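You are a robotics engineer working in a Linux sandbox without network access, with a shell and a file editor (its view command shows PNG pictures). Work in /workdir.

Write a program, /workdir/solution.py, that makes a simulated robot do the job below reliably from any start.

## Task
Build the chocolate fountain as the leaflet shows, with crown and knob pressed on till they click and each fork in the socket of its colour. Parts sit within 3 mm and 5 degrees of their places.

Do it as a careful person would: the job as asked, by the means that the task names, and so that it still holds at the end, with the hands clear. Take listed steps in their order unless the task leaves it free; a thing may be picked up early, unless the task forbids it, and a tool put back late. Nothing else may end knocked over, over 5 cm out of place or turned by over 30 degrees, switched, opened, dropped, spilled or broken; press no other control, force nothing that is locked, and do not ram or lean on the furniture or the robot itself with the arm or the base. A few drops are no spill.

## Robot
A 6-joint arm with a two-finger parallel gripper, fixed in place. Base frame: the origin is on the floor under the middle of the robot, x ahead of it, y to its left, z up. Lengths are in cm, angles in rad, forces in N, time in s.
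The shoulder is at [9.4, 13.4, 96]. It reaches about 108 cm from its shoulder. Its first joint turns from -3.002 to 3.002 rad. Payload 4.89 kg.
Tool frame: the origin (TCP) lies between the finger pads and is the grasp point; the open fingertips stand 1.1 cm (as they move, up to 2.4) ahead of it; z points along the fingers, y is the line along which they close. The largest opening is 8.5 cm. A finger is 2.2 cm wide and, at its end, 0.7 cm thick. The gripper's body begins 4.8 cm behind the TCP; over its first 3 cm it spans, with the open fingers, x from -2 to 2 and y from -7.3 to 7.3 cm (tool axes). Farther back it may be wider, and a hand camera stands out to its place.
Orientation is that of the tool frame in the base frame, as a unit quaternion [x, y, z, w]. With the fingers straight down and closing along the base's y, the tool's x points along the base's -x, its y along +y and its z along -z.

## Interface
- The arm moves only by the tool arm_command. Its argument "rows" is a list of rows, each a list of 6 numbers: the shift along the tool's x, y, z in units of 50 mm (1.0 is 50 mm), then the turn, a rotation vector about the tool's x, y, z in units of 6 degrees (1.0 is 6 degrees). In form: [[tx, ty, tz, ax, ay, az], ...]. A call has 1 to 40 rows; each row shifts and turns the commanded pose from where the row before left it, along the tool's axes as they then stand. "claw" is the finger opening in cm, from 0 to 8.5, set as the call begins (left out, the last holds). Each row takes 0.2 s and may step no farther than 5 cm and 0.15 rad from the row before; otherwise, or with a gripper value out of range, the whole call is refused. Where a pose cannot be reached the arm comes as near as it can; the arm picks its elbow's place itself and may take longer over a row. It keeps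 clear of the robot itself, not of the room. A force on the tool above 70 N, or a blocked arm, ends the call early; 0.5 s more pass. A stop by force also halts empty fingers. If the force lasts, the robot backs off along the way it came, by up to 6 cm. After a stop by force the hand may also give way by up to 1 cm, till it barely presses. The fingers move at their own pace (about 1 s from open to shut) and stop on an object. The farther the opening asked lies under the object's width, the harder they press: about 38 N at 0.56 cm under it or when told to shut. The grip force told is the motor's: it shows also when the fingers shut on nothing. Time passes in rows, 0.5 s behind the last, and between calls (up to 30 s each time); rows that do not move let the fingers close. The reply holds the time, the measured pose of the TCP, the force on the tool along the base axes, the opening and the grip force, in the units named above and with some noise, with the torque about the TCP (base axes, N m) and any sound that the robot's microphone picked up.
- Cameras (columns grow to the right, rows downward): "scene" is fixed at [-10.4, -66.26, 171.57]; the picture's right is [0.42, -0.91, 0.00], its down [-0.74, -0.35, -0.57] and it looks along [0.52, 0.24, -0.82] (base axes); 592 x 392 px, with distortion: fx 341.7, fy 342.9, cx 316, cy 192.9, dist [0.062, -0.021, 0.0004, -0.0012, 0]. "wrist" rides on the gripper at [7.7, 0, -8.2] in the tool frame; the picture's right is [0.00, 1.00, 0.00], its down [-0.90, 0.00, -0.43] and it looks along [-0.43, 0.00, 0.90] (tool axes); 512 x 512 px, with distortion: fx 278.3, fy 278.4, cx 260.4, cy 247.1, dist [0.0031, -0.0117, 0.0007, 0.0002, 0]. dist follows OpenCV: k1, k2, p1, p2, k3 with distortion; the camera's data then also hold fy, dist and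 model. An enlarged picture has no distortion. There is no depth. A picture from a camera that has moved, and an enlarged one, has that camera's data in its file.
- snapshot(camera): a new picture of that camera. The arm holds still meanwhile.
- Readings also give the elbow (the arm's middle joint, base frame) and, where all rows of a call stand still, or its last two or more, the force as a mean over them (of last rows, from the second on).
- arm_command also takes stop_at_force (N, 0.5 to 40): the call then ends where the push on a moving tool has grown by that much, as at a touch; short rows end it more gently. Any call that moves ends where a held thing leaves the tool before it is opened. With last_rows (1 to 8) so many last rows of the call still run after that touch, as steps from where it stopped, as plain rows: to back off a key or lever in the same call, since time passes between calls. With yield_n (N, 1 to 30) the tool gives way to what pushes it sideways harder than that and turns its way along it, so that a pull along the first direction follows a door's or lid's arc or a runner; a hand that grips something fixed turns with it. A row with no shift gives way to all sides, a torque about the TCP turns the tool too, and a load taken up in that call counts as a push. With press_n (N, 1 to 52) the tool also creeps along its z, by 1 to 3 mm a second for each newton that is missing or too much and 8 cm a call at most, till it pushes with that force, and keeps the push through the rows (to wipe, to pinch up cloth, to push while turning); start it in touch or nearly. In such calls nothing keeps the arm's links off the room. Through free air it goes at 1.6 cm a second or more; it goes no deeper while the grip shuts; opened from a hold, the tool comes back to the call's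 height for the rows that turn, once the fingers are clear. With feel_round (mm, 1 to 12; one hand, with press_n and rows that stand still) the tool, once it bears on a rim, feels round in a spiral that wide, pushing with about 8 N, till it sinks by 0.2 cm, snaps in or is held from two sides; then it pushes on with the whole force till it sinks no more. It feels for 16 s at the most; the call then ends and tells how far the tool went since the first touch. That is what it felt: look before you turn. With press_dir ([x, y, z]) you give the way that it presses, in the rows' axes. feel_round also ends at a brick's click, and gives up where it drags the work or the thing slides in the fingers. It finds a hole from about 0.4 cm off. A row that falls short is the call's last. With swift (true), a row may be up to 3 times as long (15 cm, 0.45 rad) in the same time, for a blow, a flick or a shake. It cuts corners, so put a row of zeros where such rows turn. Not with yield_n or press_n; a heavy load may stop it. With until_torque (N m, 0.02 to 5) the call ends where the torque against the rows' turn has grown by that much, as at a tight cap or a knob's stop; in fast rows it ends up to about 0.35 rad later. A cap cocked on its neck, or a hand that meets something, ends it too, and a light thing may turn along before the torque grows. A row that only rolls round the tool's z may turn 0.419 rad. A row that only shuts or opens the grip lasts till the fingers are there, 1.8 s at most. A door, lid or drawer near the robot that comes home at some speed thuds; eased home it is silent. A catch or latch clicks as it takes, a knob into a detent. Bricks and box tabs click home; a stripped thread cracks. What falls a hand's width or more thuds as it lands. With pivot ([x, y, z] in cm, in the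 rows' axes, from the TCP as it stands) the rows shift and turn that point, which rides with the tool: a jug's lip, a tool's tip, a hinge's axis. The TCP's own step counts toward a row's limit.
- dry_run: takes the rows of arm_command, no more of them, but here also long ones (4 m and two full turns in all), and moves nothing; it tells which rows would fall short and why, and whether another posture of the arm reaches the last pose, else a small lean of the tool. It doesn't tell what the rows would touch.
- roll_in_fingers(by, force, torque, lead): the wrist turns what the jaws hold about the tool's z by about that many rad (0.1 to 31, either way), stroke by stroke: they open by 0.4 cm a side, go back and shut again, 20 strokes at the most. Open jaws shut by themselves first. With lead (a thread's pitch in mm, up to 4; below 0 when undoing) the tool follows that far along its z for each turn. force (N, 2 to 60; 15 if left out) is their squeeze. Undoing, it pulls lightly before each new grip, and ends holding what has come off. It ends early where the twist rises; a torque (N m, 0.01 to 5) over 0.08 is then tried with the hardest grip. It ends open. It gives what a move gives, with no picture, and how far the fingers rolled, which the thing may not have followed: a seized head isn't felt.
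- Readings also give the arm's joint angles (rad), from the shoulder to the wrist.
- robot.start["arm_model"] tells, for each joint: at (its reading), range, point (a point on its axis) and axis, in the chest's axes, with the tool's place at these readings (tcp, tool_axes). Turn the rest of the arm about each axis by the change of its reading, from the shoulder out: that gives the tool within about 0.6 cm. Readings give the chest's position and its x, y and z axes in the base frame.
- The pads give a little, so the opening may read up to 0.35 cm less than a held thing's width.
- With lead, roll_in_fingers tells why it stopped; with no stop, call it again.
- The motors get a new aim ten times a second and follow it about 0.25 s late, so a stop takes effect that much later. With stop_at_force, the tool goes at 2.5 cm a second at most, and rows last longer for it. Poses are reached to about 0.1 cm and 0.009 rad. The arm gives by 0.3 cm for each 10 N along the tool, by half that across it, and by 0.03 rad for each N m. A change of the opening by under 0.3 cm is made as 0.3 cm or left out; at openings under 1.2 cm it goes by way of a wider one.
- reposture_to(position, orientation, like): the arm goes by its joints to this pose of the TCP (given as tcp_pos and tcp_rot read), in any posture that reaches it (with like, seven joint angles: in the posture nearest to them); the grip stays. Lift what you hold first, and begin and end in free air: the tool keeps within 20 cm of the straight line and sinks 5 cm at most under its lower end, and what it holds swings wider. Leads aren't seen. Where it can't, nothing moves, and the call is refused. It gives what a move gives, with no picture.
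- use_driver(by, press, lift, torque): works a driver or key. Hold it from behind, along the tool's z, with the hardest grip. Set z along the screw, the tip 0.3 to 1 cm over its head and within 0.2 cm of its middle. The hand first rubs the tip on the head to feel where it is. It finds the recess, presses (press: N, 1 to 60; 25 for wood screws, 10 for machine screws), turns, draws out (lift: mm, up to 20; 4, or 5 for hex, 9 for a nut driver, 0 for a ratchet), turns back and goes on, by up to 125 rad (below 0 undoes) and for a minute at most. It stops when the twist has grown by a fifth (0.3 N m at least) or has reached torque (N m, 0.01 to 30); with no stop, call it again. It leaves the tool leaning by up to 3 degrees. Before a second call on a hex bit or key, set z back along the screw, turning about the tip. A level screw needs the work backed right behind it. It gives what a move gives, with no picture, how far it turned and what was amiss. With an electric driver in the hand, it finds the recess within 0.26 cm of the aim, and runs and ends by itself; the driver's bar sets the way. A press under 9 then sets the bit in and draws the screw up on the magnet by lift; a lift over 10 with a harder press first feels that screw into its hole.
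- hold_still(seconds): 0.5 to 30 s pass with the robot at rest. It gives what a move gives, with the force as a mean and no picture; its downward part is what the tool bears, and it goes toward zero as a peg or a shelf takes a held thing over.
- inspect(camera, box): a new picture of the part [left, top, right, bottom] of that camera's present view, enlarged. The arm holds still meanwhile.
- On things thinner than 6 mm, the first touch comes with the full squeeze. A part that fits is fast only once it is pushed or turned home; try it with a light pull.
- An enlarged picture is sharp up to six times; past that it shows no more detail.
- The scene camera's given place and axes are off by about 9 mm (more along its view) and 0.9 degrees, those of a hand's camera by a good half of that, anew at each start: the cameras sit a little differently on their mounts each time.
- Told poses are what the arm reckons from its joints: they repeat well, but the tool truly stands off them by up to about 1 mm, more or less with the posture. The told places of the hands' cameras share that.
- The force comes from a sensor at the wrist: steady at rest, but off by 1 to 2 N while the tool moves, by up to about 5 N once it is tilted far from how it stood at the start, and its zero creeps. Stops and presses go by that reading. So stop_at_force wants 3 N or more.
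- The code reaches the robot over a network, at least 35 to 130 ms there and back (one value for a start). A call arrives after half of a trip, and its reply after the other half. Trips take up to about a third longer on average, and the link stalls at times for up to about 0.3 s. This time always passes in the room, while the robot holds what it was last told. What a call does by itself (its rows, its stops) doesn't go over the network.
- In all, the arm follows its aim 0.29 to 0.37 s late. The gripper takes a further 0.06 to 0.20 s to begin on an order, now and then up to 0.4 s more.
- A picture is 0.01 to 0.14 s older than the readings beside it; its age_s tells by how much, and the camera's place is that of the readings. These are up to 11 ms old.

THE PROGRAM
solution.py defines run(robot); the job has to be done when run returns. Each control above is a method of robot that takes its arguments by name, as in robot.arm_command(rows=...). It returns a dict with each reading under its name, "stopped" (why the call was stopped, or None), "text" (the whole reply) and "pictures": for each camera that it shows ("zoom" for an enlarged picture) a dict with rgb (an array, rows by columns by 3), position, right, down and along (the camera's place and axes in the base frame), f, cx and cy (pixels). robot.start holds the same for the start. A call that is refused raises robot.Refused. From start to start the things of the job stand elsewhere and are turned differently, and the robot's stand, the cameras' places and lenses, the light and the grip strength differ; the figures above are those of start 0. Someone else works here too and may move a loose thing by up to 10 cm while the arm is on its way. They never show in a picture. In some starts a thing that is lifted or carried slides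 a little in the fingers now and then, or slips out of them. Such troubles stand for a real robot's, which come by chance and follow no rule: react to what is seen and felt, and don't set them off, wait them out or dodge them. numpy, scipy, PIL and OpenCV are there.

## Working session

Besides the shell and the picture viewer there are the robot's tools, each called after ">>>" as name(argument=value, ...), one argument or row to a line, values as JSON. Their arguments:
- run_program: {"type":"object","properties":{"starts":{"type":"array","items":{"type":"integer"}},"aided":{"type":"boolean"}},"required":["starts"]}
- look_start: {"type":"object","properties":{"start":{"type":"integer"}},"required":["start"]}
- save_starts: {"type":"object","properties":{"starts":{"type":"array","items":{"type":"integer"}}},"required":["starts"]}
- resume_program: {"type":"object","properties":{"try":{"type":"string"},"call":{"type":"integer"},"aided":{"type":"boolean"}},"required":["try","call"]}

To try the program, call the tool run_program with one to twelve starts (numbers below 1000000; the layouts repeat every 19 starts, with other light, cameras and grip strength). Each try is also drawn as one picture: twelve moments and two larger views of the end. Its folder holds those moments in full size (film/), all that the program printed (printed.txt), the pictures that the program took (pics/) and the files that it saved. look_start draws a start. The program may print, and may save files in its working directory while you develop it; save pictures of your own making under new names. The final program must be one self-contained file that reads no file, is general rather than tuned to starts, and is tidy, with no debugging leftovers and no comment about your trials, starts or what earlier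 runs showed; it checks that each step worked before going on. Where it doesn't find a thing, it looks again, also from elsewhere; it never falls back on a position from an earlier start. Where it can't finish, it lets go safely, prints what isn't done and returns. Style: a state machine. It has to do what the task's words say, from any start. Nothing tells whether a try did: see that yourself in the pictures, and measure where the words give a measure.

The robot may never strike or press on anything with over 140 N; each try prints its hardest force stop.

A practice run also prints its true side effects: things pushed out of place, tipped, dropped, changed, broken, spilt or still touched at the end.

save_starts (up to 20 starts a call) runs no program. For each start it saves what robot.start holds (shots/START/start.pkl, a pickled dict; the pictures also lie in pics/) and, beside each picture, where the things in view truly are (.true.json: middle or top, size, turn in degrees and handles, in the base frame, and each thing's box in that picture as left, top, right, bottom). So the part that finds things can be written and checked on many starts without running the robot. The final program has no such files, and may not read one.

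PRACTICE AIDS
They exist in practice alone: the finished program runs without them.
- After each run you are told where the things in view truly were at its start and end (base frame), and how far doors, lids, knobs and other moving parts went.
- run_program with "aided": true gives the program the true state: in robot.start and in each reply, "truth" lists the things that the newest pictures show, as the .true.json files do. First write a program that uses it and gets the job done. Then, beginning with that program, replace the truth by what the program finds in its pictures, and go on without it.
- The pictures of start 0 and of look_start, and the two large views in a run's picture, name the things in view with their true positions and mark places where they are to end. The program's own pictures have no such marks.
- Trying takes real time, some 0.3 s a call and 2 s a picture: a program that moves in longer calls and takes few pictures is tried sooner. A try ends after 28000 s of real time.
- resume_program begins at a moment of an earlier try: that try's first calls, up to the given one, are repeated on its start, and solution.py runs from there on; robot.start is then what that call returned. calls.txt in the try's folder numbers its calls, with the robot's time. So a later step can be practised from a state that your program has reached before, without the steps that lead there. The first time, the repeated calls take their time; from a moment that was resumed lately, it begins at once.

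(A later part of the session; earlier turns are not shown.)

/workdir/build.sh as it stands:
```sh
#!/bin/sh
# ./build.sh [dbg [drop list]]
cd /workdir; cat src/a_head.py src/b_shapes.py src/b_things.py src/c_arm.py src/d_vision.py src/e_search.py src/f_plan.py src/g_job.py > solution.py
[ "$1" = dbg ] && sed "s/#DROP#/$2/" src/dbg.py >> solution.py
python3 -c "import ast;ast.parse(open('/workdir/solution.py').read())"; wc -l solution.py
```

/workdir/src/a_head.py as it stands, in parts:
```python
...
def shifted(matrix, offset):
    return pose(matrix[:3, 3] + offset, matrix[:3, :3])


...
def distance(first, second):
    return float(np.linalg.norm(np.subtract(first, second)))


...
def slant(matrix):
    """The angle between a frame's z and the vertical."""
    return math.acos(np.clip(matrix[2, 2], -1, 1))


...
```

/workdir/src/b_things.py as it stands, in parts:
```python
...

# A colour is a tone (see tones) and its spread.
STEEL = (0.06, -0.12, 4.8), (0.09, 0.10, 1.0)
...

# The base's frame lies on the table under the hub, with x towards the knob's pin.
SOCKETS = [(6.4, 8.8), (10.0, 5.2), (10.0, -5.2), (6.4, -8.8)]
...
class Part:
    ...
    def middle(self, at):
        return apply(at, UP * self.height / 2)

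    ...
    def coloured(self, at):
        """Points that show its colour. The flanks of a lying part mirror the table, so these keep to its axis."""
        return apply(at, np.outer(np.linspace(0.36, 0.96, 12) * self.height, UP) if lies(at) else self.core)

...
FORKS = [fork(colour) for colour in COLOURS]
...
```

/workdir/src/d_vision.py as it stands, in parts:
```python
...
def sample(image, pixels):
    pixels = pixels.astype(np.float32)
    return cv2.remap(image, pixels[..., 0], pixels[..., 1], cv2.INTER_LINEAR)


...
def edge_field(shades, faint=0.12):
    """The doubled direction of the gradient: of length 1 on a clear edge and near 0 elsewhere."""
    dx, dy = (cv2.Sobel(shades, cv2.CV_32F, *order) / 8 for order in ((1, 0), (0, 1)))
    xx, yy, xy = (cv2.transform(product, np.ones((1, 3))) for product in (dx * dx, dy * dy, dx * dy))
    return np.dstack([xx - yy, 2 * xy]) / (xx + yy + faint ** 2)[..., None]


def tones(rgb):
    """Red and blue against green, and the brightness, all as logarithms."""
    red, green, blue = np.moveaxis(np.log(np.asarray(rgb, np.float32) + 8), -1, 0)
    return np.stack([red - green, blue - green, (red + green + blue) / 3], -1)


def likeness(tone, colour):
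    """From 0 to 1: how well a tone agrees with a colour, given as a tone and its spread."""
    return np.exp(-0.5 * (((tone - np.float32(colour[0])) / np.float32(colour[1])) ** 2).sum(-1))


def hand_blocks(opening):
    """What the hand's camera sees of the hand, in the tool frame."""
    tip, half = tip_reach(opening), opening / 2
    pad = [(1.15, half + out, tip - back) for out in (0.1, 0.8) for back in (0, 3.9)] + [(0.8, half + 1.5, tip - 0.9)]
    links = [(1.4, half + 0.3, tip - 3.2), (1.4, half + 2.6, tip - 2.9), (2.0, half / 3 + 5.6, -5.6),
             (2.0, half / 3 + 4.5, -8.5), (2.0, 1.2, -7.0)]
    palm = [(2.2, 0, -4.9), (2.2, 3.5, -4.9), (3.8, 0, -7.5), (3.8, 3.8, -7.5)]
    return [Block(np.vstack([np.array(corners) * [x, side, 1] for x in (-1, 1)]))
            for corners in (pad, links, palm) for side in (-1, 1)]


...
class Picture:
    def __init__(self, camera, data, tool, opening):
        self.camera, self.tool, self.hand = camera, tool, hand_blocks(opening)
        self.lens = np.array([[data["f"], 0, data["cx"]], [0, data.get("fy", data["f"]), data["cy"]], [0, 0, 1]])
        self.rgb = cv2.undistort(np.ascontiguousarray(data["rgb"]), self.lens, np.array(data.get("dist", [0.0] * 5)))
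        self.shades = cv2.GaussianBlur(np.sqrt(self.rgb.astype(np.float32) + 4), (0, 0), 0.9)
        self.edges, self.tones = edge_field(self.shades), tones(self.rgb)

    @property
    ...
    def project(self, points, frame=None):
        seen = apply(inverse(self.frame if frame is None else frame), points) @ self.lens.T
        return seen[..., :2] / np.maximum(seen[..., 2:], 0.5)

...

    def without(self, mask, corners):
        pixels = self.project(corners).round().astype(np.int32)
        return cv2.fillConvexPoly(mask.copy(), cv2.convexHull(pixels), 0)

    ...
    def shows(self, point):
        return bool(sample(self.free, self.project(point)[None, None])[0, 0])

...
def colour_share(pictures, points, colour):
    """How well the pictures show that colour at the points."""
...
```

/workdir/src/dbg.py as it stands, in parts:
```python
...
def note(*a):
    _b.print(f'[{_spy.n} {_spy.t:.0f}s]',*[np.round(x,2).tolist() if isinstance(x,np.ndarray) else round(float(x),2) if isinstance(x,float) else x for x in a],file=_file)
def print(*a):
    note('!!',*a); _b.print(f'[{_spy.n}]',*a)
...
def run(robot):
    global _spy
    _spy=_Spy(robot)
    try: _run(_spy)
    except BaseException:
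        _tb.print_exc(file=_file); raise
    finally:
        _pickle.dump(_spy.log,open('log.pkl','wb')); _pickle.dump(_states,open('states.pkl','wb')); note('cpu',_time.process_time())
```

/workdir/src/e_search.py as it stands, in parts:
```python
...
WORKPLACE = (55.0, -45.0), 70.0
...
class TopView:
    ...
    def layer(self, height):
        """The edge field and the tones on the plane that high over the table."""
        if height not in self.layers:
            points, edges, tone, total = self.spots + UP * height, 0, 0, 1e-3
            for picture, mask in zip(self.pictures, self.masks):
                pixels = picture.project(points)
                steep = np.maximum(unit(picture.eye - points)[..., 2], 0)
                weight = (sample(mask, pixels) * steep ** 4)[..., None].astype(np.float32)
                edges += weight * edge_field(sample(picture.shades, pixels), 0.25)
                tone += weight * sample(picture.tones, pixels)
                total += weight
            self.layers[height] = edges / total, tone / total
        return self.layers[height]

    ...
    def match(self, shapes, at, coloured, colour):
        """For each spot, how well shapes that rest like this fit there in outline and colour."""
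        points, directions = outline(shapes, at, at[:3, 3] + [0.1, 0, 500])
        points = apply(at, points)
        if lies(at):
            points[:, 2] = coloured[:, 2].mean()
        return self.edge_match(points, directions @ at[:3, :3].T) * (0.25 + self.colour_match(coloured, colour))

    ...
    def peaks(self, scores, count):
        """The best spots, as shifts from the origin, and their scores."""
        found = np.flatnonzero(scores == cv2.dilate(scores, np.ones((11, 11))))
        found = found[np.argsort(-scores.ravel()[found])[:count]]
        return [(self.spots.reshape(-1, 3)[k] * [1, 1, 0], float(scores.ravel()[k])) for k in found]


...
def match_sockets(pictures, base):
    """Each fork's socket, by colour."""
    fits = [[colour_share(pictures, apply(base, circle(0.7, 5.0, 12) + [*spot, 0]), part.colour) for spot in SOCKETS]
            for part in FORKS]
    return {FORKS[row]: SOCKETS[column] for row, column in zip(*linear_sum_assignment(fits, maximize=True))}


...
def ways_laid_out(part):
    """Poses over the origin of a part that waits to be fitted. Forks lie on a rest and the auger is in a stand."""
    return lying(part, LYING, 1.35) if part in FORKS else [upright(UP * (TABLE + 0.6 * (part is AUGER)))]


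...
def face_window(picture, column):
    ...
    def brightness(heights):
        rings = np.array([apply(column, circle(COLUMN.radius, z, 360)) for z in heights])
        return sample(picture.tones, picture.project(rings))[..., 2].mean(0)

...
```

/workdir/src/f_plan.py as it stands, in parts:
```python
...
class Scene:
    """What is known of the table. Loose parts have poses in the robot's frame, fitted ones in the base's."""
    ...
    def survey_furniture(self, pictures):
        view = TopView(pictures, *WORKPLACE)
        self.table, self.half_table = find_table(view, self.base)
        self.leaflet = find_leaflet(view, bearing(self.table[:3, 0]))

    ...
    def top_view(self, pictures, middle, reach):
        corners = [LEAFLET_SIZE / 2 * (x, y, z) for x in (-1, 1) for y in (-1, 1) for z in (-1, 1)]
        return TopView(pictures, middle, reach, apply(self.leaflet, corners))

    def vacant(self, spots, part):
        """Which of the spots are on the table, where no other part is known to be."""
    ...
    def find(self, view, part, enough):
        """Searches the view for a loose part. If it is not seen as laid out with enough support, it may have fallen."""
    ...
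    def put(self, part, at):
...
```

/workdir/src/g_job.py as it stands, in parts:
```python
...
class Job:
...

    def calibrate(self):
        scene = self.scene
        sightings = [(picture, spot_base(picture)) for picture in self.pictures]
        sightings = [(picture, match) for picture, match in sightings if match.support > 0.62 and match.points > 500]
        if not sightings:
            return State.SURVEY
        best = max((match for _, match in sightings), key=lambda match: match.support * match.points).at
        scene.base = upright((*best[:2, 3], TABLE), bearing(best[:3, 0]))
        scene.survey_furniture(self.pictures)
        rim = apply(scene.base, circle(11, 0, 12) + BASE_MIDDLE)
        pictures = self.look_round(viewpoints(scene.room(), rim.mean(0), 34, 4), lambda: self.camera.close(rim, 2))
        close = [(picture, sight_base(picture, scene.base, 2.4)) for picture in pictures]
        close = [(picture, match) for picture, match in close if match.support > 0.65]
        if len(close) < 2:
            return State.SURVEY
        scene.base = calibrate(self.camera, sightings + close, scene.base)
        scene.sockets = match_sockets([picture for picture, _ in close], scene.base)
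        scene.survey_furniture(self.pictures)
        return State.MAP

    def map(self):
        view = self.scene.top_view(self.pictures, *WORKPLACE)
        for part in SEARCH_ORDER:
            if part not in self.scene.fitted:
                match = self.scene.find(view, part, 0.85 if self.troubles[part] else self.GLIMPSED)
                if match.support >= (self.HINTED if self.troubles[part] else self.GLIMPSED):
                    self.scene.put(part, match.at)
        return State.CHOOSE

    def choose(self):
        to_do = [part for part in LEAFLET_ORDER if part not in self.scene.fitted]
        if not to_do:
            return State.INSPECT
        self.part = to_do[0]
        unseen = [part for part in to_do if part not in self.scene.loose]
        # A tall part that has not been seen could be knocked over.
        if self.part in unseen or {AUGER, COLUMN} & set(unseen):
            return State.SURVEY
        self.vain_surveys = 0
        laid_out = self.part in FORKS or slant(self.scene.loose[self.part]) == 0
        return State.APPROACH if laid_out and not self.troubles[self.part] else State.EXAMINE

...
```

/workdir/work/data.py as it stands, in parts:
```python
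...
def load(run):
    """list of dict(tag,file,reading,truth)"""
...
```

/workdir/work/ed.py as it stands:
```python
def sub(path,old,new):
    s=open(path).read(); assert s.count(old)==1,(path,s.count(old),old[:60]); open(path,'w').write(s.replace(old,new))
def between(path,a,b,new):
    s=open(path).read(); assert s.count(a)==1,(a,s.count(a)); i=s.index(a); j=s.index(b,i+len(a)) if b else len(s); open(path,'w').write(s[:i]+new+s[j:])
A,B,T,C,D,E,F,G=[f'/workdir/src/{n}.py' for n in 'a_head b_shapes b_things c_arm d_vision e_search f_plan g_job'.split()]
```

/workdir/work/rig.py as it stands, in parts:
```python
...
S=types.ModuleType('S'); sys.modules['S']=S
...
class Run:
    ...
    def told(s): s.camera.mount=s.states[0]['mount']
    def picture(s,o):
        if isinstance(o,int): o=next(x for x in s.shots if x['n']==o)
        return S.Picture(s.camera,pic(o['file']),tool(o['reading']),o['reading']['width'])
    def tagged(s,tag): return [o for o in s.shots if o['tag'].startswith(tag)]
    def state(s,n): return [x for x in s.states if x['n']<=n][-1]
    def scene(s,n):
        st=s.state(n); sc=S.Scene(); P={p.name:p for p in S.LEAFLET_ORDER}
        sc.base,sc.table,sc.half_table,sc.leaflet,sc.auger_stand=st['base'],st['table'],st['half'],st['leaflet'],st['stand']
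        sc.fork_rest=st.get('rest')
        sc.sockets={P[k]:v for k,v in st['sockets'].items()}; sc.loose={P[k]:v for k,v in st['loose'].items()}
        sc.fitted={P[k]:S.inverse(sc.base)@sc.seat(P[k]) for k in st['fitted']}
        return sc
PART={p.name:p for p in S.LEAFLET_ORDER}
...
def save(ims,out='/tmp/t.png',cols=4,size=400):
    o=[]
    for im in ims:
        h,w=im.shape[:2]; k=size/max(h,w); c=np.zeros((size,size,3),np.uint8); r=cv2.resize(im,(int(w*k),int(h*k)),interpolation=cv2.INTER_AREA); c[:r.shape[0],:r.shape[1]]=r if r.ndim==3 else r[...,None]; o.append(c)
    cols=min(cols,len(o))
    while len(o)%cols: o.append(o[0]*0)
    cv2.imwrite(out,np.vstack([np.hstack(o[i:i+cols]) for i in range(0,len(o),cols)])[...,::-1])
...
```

```bash
cd /workdir && grep -n "\.tones" src/*.py | cut -c1-170; python3 - <<'E'
import sys; sys.path.insert(0,'work')
from ed import *
between(D,'def tones(rgb):','def likeness(','')
sub(D,"        self.edges, self.tones = edge_field(self.shades), tones(self.rgb)\n","        self.edges = edge_field(self.shades)\n")
sub(D,'''    def without(self, mask, corners):''','''    def tones(self, pixels):
        """Red and blue against green, and the brightness, all as logarithms."""
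        red, green, blue = np.moveaxis(np.log(sample(self.rgb, pixels) + np.float32(8)), -1, 0)
        return np.stack([red - green, blue - green, (red + green + blue) / 3], -1)

    def without(self, mask, corners):''')
sub(D,"sample(picture.tones, pixels)","picture.tones(pixels)")
sub(E,"sample(picture.tones, pixels)","picture.tones(pixels)")
sub(E,"sample(picture.tones, picture.project(rings))","picture.tones(picture.project(rings))")
sub(T,"(see tones)","(see Picture.tones)")
sub(G,"        view = self.scene.top_view(self.pictures, *WORKPLACE)\n","        view, self.pictures = self.scene.top_view(self.pictures, *WORKPLACE), []\n")
sub('/workdir/src/dbg.py',"note('cpu',_time.process_time())","note('cpu',_time.process_time(),'MB',__import__('resource').getrusage(0).ru_maxrss//1024)")
E
sed -i 's/ if part is not S.COLUMN else .99//' work/mem.py; python3 work/mem.py 110 | tr '\n' ';'; grep -h -B3 -A3 "!!" runs/027_start10[0137]/log.txt | grep "look\|!!" | cut -c1-120
```

```text
src/d_vision.py:85:        self.edges, self.tones = edge_field(self.shades), tones(self.rgb)
src/d_vision.py:147:        shares += likeness(sample(picture.tones, pixels), colour)[sample(picture.free, pixels) > 0].tolist()
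src/e_search.py:33:                tone += weight * sample(picture.tones, pixels)
src/e_search.py:254:        return sample(picture.tones, picture.project(rings))[..., 2].mean(0)
imports 95 96 0.6;pictures 177 175 0.8;[(512, 512, 3), (512, 512, 3)];spot 230 180 3.9;sight 230 180 5.2;furniture 230 182 6.7;basin 0.93 230 203 7.7;large tier 0.84 230 210 8.0;medium tier 0.82 230 210 8.2;small tier 0.90 230 210 8.3;auger 0.53 230 210 13.3;column 0.75 230 210 14.1;crown 0.86 230 206 14.8;blue fork 0.86 230 210 16.3;green fork 0.81 230 210 17.8;yellow fork 0.90 230 210 19.4;red fork 0.84 230 210 21.0;knob 0.93 230 210 21.3;[172 297s]    look medium tier 0.03 237 [92.61, -18.89, 75.25] 0.0 
[172 297s] !! medium tier, grasp: it is not where it was seen
[379 683s] !! The fountain is built.
[39 62s]    look knob 0.08 71 [52.07, -17.65, 74.9] 0.0 
[39 62s] !! knob, grasp: it is not where it was seen
[383 731s] !! The fountain is built.
[158 267s]    look large tier 0.09 234 [30.88, -71.01, 75.25] 0.0 
[158 267s] !! large tier, grasp: it is not where it was seen
[341 600s]    look yellow fork 0.86 122 [45.02, -26.3, 75.83] 88.1 
[341 600s] !! yellow fork, grasp: it is moving
[427 749s] !! The fountain is built.
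[144 251s]    look large tier 0.83 236 [36.94, -76.09, 75.25] 0.0 
[148 258s] !! large tier, carry: it slipped out of the fingers
[383 694s] !! The fountain is built.
```

```bash
cd /workdir && sed -n '/APPROACH YELLOW/,/CARRY YELLOW/p' runs/027_start103/log.txt | cut -c1-130; sed -n '/CARRY MEDIUM/,/VERIFY MEDIUM/p' runs/027_start109/log.txt | cut -c1-130 | head -40; ./build.sh dbg
```

```text
[332 586s] APPROACH YELLOW FORK cpu 76
[333 586s]    plan True 25.74 tilt 15 roll [-0.01, -2.28] spin 110
[336 595s]    look yellow fork 0.85 127 [44.77, -26.04, 75.83] 88.1 
[336 595s] GRASP YELLOW FORK cpu 77
[337 595s]     dry row 30, 31, 32 (row 30: the arm would meet the robot's body; short by 0.8 cm and 0.157 rad; no clear posture re
[338 595s]    plan True 27.03 tilt 15 roll [-0.12, -0.59] spin 70
[341 600s]    look yellow fork 0.86 122 [45.02, -26.3, 75.83] 88.1 
[341 600s] !! yellow fork, grasp: it is moving
[341 600s] RECOVER YELLOW FORK cpu 77
[344 606s] SEARCH YELLOW FORK cpu 77
[354 620s]    search yellow fork 0.78 389 [44.78, -26.07, 76.0] 90.0 
[354 620s]    search fallen yellow fork 0.79 389 [44.76, -26.07, 76.06] 90.0 
[354 620s]    search fallen yellow fork 0.0 0 
[354 620s]    search fallen yellow fork 0.0 0 
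[354 620s] EXAMINE YELLOW FORK cpu 83
[366 643s]    examined yellow fork 0.95 530 [44.78, -25.99, 76.04] 89.7 
[366 643s] APPROACH YELLOW FORK cpu 85
[367 643s]     dry row 22, 23, 24 (row 22: the arm would meet the robot's body; short by 0.5 cm and 0.14 rad; no clear posture rea
[368 643s]    plan True 27.45 tilt 15 roll [-0.12, -0.75] spin 80
[371 653s]    look yellow fork 0.94 126 [44.72, -25.99, 76.04] 89.7 
[371 653s] GRASP YELLOW FORK cpu 85
[372 653s]     dry row 29, 30, 31, 32 (row 29: the arm would meet the robot's body; short by 0.4 cm and 0.087 rad; no clear postur
[373 653s]    plan True 27.64 tilt 15 roll [-0.12, -0.75] spin 80
[376 658s]    look yellow fork 0.96 122 [44.73, -26.02, 76.04] 89.7 
[379 663s] CARRY YELLOW FORK cpu 86
[189 317s] CARRY MEDIUM TIER cpu 62
[190 319s]     stop stopped in row 6: the held thing left the tool; the commande [77.59, -15.76, 83.34] [0.3, 0.2, 0.4] 2.81 
[190 319s] !! medium tier, carry: it slipped out of the fingers
[190 319s] RECOVER MEDIUM TIER cpu 62
[193 324s] SEARCH MEDIUM TIER cpu 62
[203 337s]    search medium tier 0.9 729 [77.72, -15.46, 75.25] 0.0 
[203 337s] EXAMINE MEDIUM TIER cpu 62
[215 355s]    examined medium tier 0.86 944 [77.75, -15.5, 75.25] 0.0 
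[215 355s] APPROACH MEDIUM TIER cpu 64
[216 355s]    plan True 33.54 tilt 0 roll [-0.05, -0.08] spin 180
[219 365s]    look medium tier 0.82 240 [77.74, -15.5, 75.25] 0.0 
[219 365s] GRASP MEDIUM TIER cpu 65
[220 365s]    plan True 33.54 tilt 0 roll [-0.05, -0.08] spin 180
[223 369s]    look medium tier 0.83 233 [77.73, -15.5, 75.25] 0.0 
[226 374s] CARRY MEDIUM TIER cpu 65
[228 381s] ALIGN MEDIUM TIER cpu 65
[230 381s]    held medium tier 0.78 225 [43.32, -40.97, 96.0] 1.0 
[230 381s]      moved [-0.02, -0.01, 0.03]
[233 385s] FIT MEDIUM TIER cpu 66
[234 392s]     stop stopped in row 29: the force on the tool changed by as much  [43.45, -41.11, 89.61] [0.3, 0.4, 1.0] 4.55 
[234 392s]    lowered True [-0.01, -0.06, 0.08] 4.55
[236 395s] VERIFY MEDIUM TIER cpu 66
1876 solution.py
```

```bash
cd /workdir && grep -n "search.*yellow\|MAP\|SURVEY\|search.*large\|examined large" runs/027_start103/log.txt | cut -c1-130 | head -14; for f in runs/027_*/log.txt; do awk '/MAP/{m++} m==1 && /search/ {printf "%s ", ($0 ~ /fallen/ ? "F" : "") $(NF-5)} /CHOOSE/{exit}' $f; echo; done
```

```text
1:[0 0s] SURVEY  cpu 0
15:[31 42s] MAP  cpu 9
17:[31 42s]    search large tier 0.77 683 [30.74, -70.88, 75.25] 0.0 
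25:[31 42s]    search yellow fork 0.0 0 
26:[31 42s]    search fallen yellow fork 0.6 399 [44.69, -26.12, 75.83] 88.1 
27:[31 42s]    search fallen yellow fork 0.0 0 
28:[31 42s]    search fallen yellow fork 0.0 0 
118:[171 285s]    search large tier 0.87 760 [30.14, -64.19, 75.25] 0.0 
120:[183 304s]    examined large tier 0.88 981 [30.14, -64.17, 75.25] 0.0 
234:[354 620s]    search yellow fork 0.78 389 [44.78, -26.07, 76.0] 90.0 
235:[354 620s]    search fallen yellow fork 0.79 389 [44.76, -26.07, 76.06] 90.0 
236:[354 620s]    search fallen yellow fork 0.0 0 
237:[354 620s]    search fallen yellow fork 0.0 0 
0.95 0.86 0.78 0.91 0.62 0.71 0.92 0.79 0.7 0.78 0.7 0.9 
0.98 0.82 0.82 0.83 0.59 0.76 0.88 0.83 0.71 0.82 0.78 1.0 
0.95 0.84 0.82 0.84 0.62 0.8 0.91 0.82 0.72 0.73 0.79 0.92 
0.96 0.77 0.89 0.87 0.61 0.72 0.97 0.71 0.62 42s] F0.6 Fsearch Fsearch 0.77 1.0 
0.94 0.87 0.84 0.86 0.7 0.77 0.93 
0.95 0.85 0.82 0.88 0.6 0.76 0.86 0.8 0.71 0.8 0.75 0.88 
0.93 0.81 0.83 0.83 0.64 0.78 0.86 0.75 0.72 0.82 0.69 0.97 
0.94 0.86 0.82 0.86 0.67 0.76 0.93 0.85 0.74 0.84 0.79 0.97 
0.93 0.8 0.82 0.84 0.55 0.76 0.9 0.83 0.76 0.84 0.79 0.87 
0.93 0.83 0.8 0.83 0.62 0.73 0.83 0.78 0.66 0.81 0.72 0.89 
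0.93 0.83 0.8 0.86 0.55 0.77 0.87 
0.92 0.81 0.78 0.74 0.57 0.72 0.92 0.79 0.56 0.85 0.71 0.85 
```

```bash
cd /workdir && cat > work/t1.py <<'E'
import sys; sys.path.insert(0,'work')
from rig import *
R=Run('027_start103'); part=PART['yellow fork']; sc=R.scene(32)
ps=[R.picture(o) for o in R.tagged('survey')[:6]]
at=R.state(367)['loose']['yellow fork']; del sc.loose[part]
view=sc.top_view(ps,*S.WORKPLACE); ims=[]
for p in ps:
    if p.shows(part.middle(at)):
        px=p.project(part.coloured(at)); print(round(S.distance(p.eye,part.middle(at))),np.round(np.median(p.tones(px[None])[0],0),2),S.colour_share([p],part.coloured(at),part.colour))
        u,v=px.mean(0).astype(int); ims.append(p.rgb[max(v-50,0):v+50,max(u-50,0):u+50])
c=[(round(s,2),np.round(part.middle(S.shifted(a,spot)),1).tolist(),k) for k,a in enumerate(S.ways_laid_out(part)) for spot,s in view.peaks(view.match(part.shapes,a,part.coloured(a),part.colour)*sc.vacant(view.spots,part),3)]
print(sorted(c,reverse=True)[:8])
save(ims,size=300)
E
python3 work/t1.py
```

```text
52 [ 0.01 -0.69  5.34] 0.19557645171880722
50 [ 0.   -0.6   5.37] 0.13380953607459864
60 [ 0.   -0.64  5.35] 0.14939799656470618
[(0.28, [44.2, -26.2, 76.0], 13), (0.26, [45.0, -25.5, 76.0], 14), (0.23, [42.0, -23.5, 76.0], 31), (0.22, [42.2, -23.2, 76.0], 32), (0.2, [44.5, -26.5, 76.0], 12), (0.2, [-9.8, -78.2, 76.0], 32), (0.19, [-6.8, -81.5, 76.0], 32), (0.19, [-7.0, -81.0, 76.0], 13)]
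```

View /tmp/t.png

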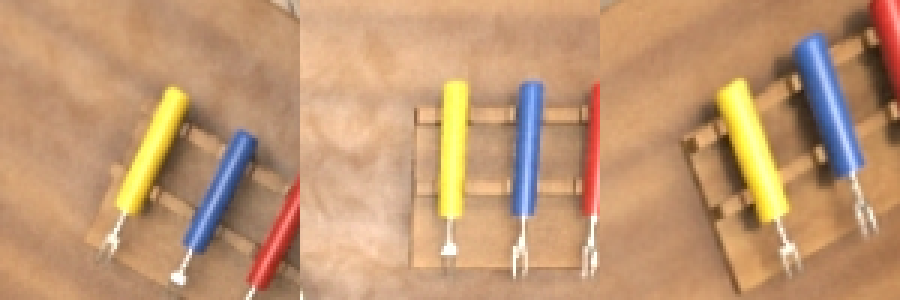

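```bash
cd /workdir && python3 - <<'E'
import sys; sys.path.insert(0,'work')
from ed import *
between(T,'# A colour is a tone','# The base\'s frame','''# A colour is its tone in the shade, its tone in bright light and their spread (see Picture.tones).
STEEL = (0.06, -0.12, 4.5), (0.06, -0.12, 5.1), (0.09, 0.10, 0.8)
WHITE = (0.03, -0.10, 5.2), (0.03, -0.10, 5.5), (0.07, 0.10, 0.38)
SHADED_WHITE = (0.05, -0.11, 4.9), (0.02, -0.06, 5.4), (0.08, 0.10, 0.55)
BLACK = (0.05, -0.06, 3.5), (0.05, -0.06, 4.0), (0.10, 0.12, 0.58)
GOLD = (0.31, -0.98, 4.0), (0.24, -0.80, 4.6), (0.14, 0.25, 0.8)
COLOURS = {"blue": ((-0.60, 0.60, 4.1), (-0.19, 0.33, 5.0), (0.18, 0.20, 0.8)),
           "green": ((-0.75, -0.72, 4.0), (-0.28, -0.32, 4.9), (0.18, 0.17, 0.8)),
           "yellow": ((0.26, -1.65, 4.4), (0.03, -0.72, 5.3), (0.11, 0.24, 0.55)),
           "red": ((1.45, -0.20, 3.8), (0.72, -0.05, 4.9), (0.21, 0.17, 0.7))}

''')
between(D,'def likeness(','def hand_blocks(','''def likeness(tone, colour):
    """From 0 to 1: how well a tone agrees with a colour in any light."""
    shade, bright, spread = np.float32(colour)
    offset, way = (tone - shade) / spread, (bright - shade) / spread
    offset -= np.clip(offset @ way / (way @ way), 0, 1)[..., None] * way
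    return np.exp(-0.5 * np.einsum("...k,...k", offset, offset))


''')
sub(G,"        laid_out = self.part in FORKS or slant(self.scene.loose[self.part]) == 0\n","        laid_out = abs(slant(self.scene.loose[self.part]) - slant(ways_laid_out(self.part)[0])) < 1e-3\n")
E
cat > work/allmap.py <<'E'
import sys; sys.path.insert(0,'work')
from rig import *
runs=sorted(glob.glob('runs/02[35-7]_*'))[int(sys.argv[1])::2]
for run in runs:
    try: R=Run(run)
    except Exception: continue
    st=next(s for s in R.states if s['state']=='choose'); old=R.scene(st['n'])
    ps=[R.picture(o) for o in R.tagged('survey')[:6]]
    mount=R.camera.mount; R.told(); good=sum(m.support>.62 and m.points>500 for m in map(S.spot_base,ps)); R.camera.mount=mount
    sc=S.Scene(); sc.base=old.base; sc.survey_furniture(ps)
    sc.sockets=S.match_sockets([R.picture(o) for o in R.tagged('calibrate')],sc.base)
    view=sc.top_view(ps,*S.WORKPLACE); out=[]
    for part in S.SEARCH_ORDER:
        m=sc.find(view,part,0); 
        if m.support>0: sc.put(part,m.at)
        d=S.distance(part.middle(m.at),part.middle(st['loose'][part.name])) if m.support>0 else 9
        if d>0.3 or m.support<0.56: out.append(f'{part.name} {m.support:.2f} d{d:.1f}')
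    print(run[5:],good,sc.sockets==old.sockets,round(S.distance(sc.leaflet[:3,3],old.leaflet[:3,3]),1),out,flush=True)
E
(python3 work/allmap.py 0 > /tmp/m0 2>&1 & python3 work/allmap.py 1 > /tmp/m1 2>&1; wait); cat /tmp/m0 /tmp/m1 | awk '{printf "%s; ",$0}'; python3 - <<'E'
import sys; sys.path.insert(0,'work')
from rig import *
D=pickle.load(open('/tmp/tones.pkl','rb')); print()
for k in sorted(D):
    if 'fork' in k[0]: print(k,np.round(np.percentile(S.likeness(np.float32(D[k]),PART[k[0]].colour),[2,10,50]).astype(float),2).tolist(),end=' ')
print([round(float(S.likeness(np.float32(D['wood','survey']),c).max()),2) for c in S.COLOURS.values()])
E
```

```text
023_start48 3 True 0.0 []; 023_start56 3 True 0.0 []; 025_start70 2 True 0.0 []; 025_start73 3 True 0.0 []; 025_start75 3 True 0.0 []; 025_start77 3 True 0.0 []; 025_start79 2 True 0.0 []; 026_start72 3 True 0.0 []; 026_start82 2 True 0.0 []; 026_start84 2 True 0.0 ['auger 0.52 d0.0']; 026_start86 3 True 0.9 []; 026_start88 3 True 0.0 []; 027_start100 3 True 0.0 []; 027_start102 3 True 0.0 []; 027_start106 3 True 0.0 []; 027_start108 2 True 0.4 ['auger 0.55 d0.0']; 023_start54 2 True 0.0 ['auger 0.53 d0.0']; 023_start57 2 True 0.0 []; 025_start72 3 True 0.0 []; 025_start74 3 True 0.0 ['auger 0.53 d0.0']; 025_start76 2 True 0.0 []; 025_start78 3 True 0.0 []; 025_start80 2 True 0.2 []; 026_start81 3 True 0.0 []; 026_start83 3 True 0.0 []; 026_start85 2 True 0.0 []; 026_start87 3 True 0.0 []; 026_start90 3 True 0.3 []; 027_start101 2 True 0.0 []; 027_start103 2 True 0.0 []; 027_start105 3 True 0.0 []; 027_start107 3 True 0.0 []; 027_start109 3 True 0.0 []; 027_start111 2 True 0.0 ['green fork 0.56 d0.0']; 
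('blue fork', 'close') [0.79, 0.89, 0.97] ('blue fork', 'survey') [0.89, 0.94, 0.98] ('green fork', 'close') [0.7, 0.8, 0.94] ('green fork', 'survey') [0.0, 0.85, 0.96] ('red fork', 'close') [0.8, 0.87, 0.96] ('red fork', 'survey') [0.91, 0.92, 0.97] ('yellow fork', 'close') [0.4, 0.78, 0.93] ('yellow fork', 'survey') [0.64, 0.74, 0.93] [0.02, 0.05, 0.06, 0.08]
```

```bash
cd /workdir && python3 - <<'E'
import sys; sys.path.insert(0,'work')
from ed import *
sub(G,"                if match.support >= (self.HINTED if self.troubles[part] else self.GLIMPSED):","                if match.support >= (self.HINTED if self.troubles[part] or self.vain_surveys > 1 else self.GLIMPSED):")
E
./build.sh dbg
```

```text
1881 solution.py
```

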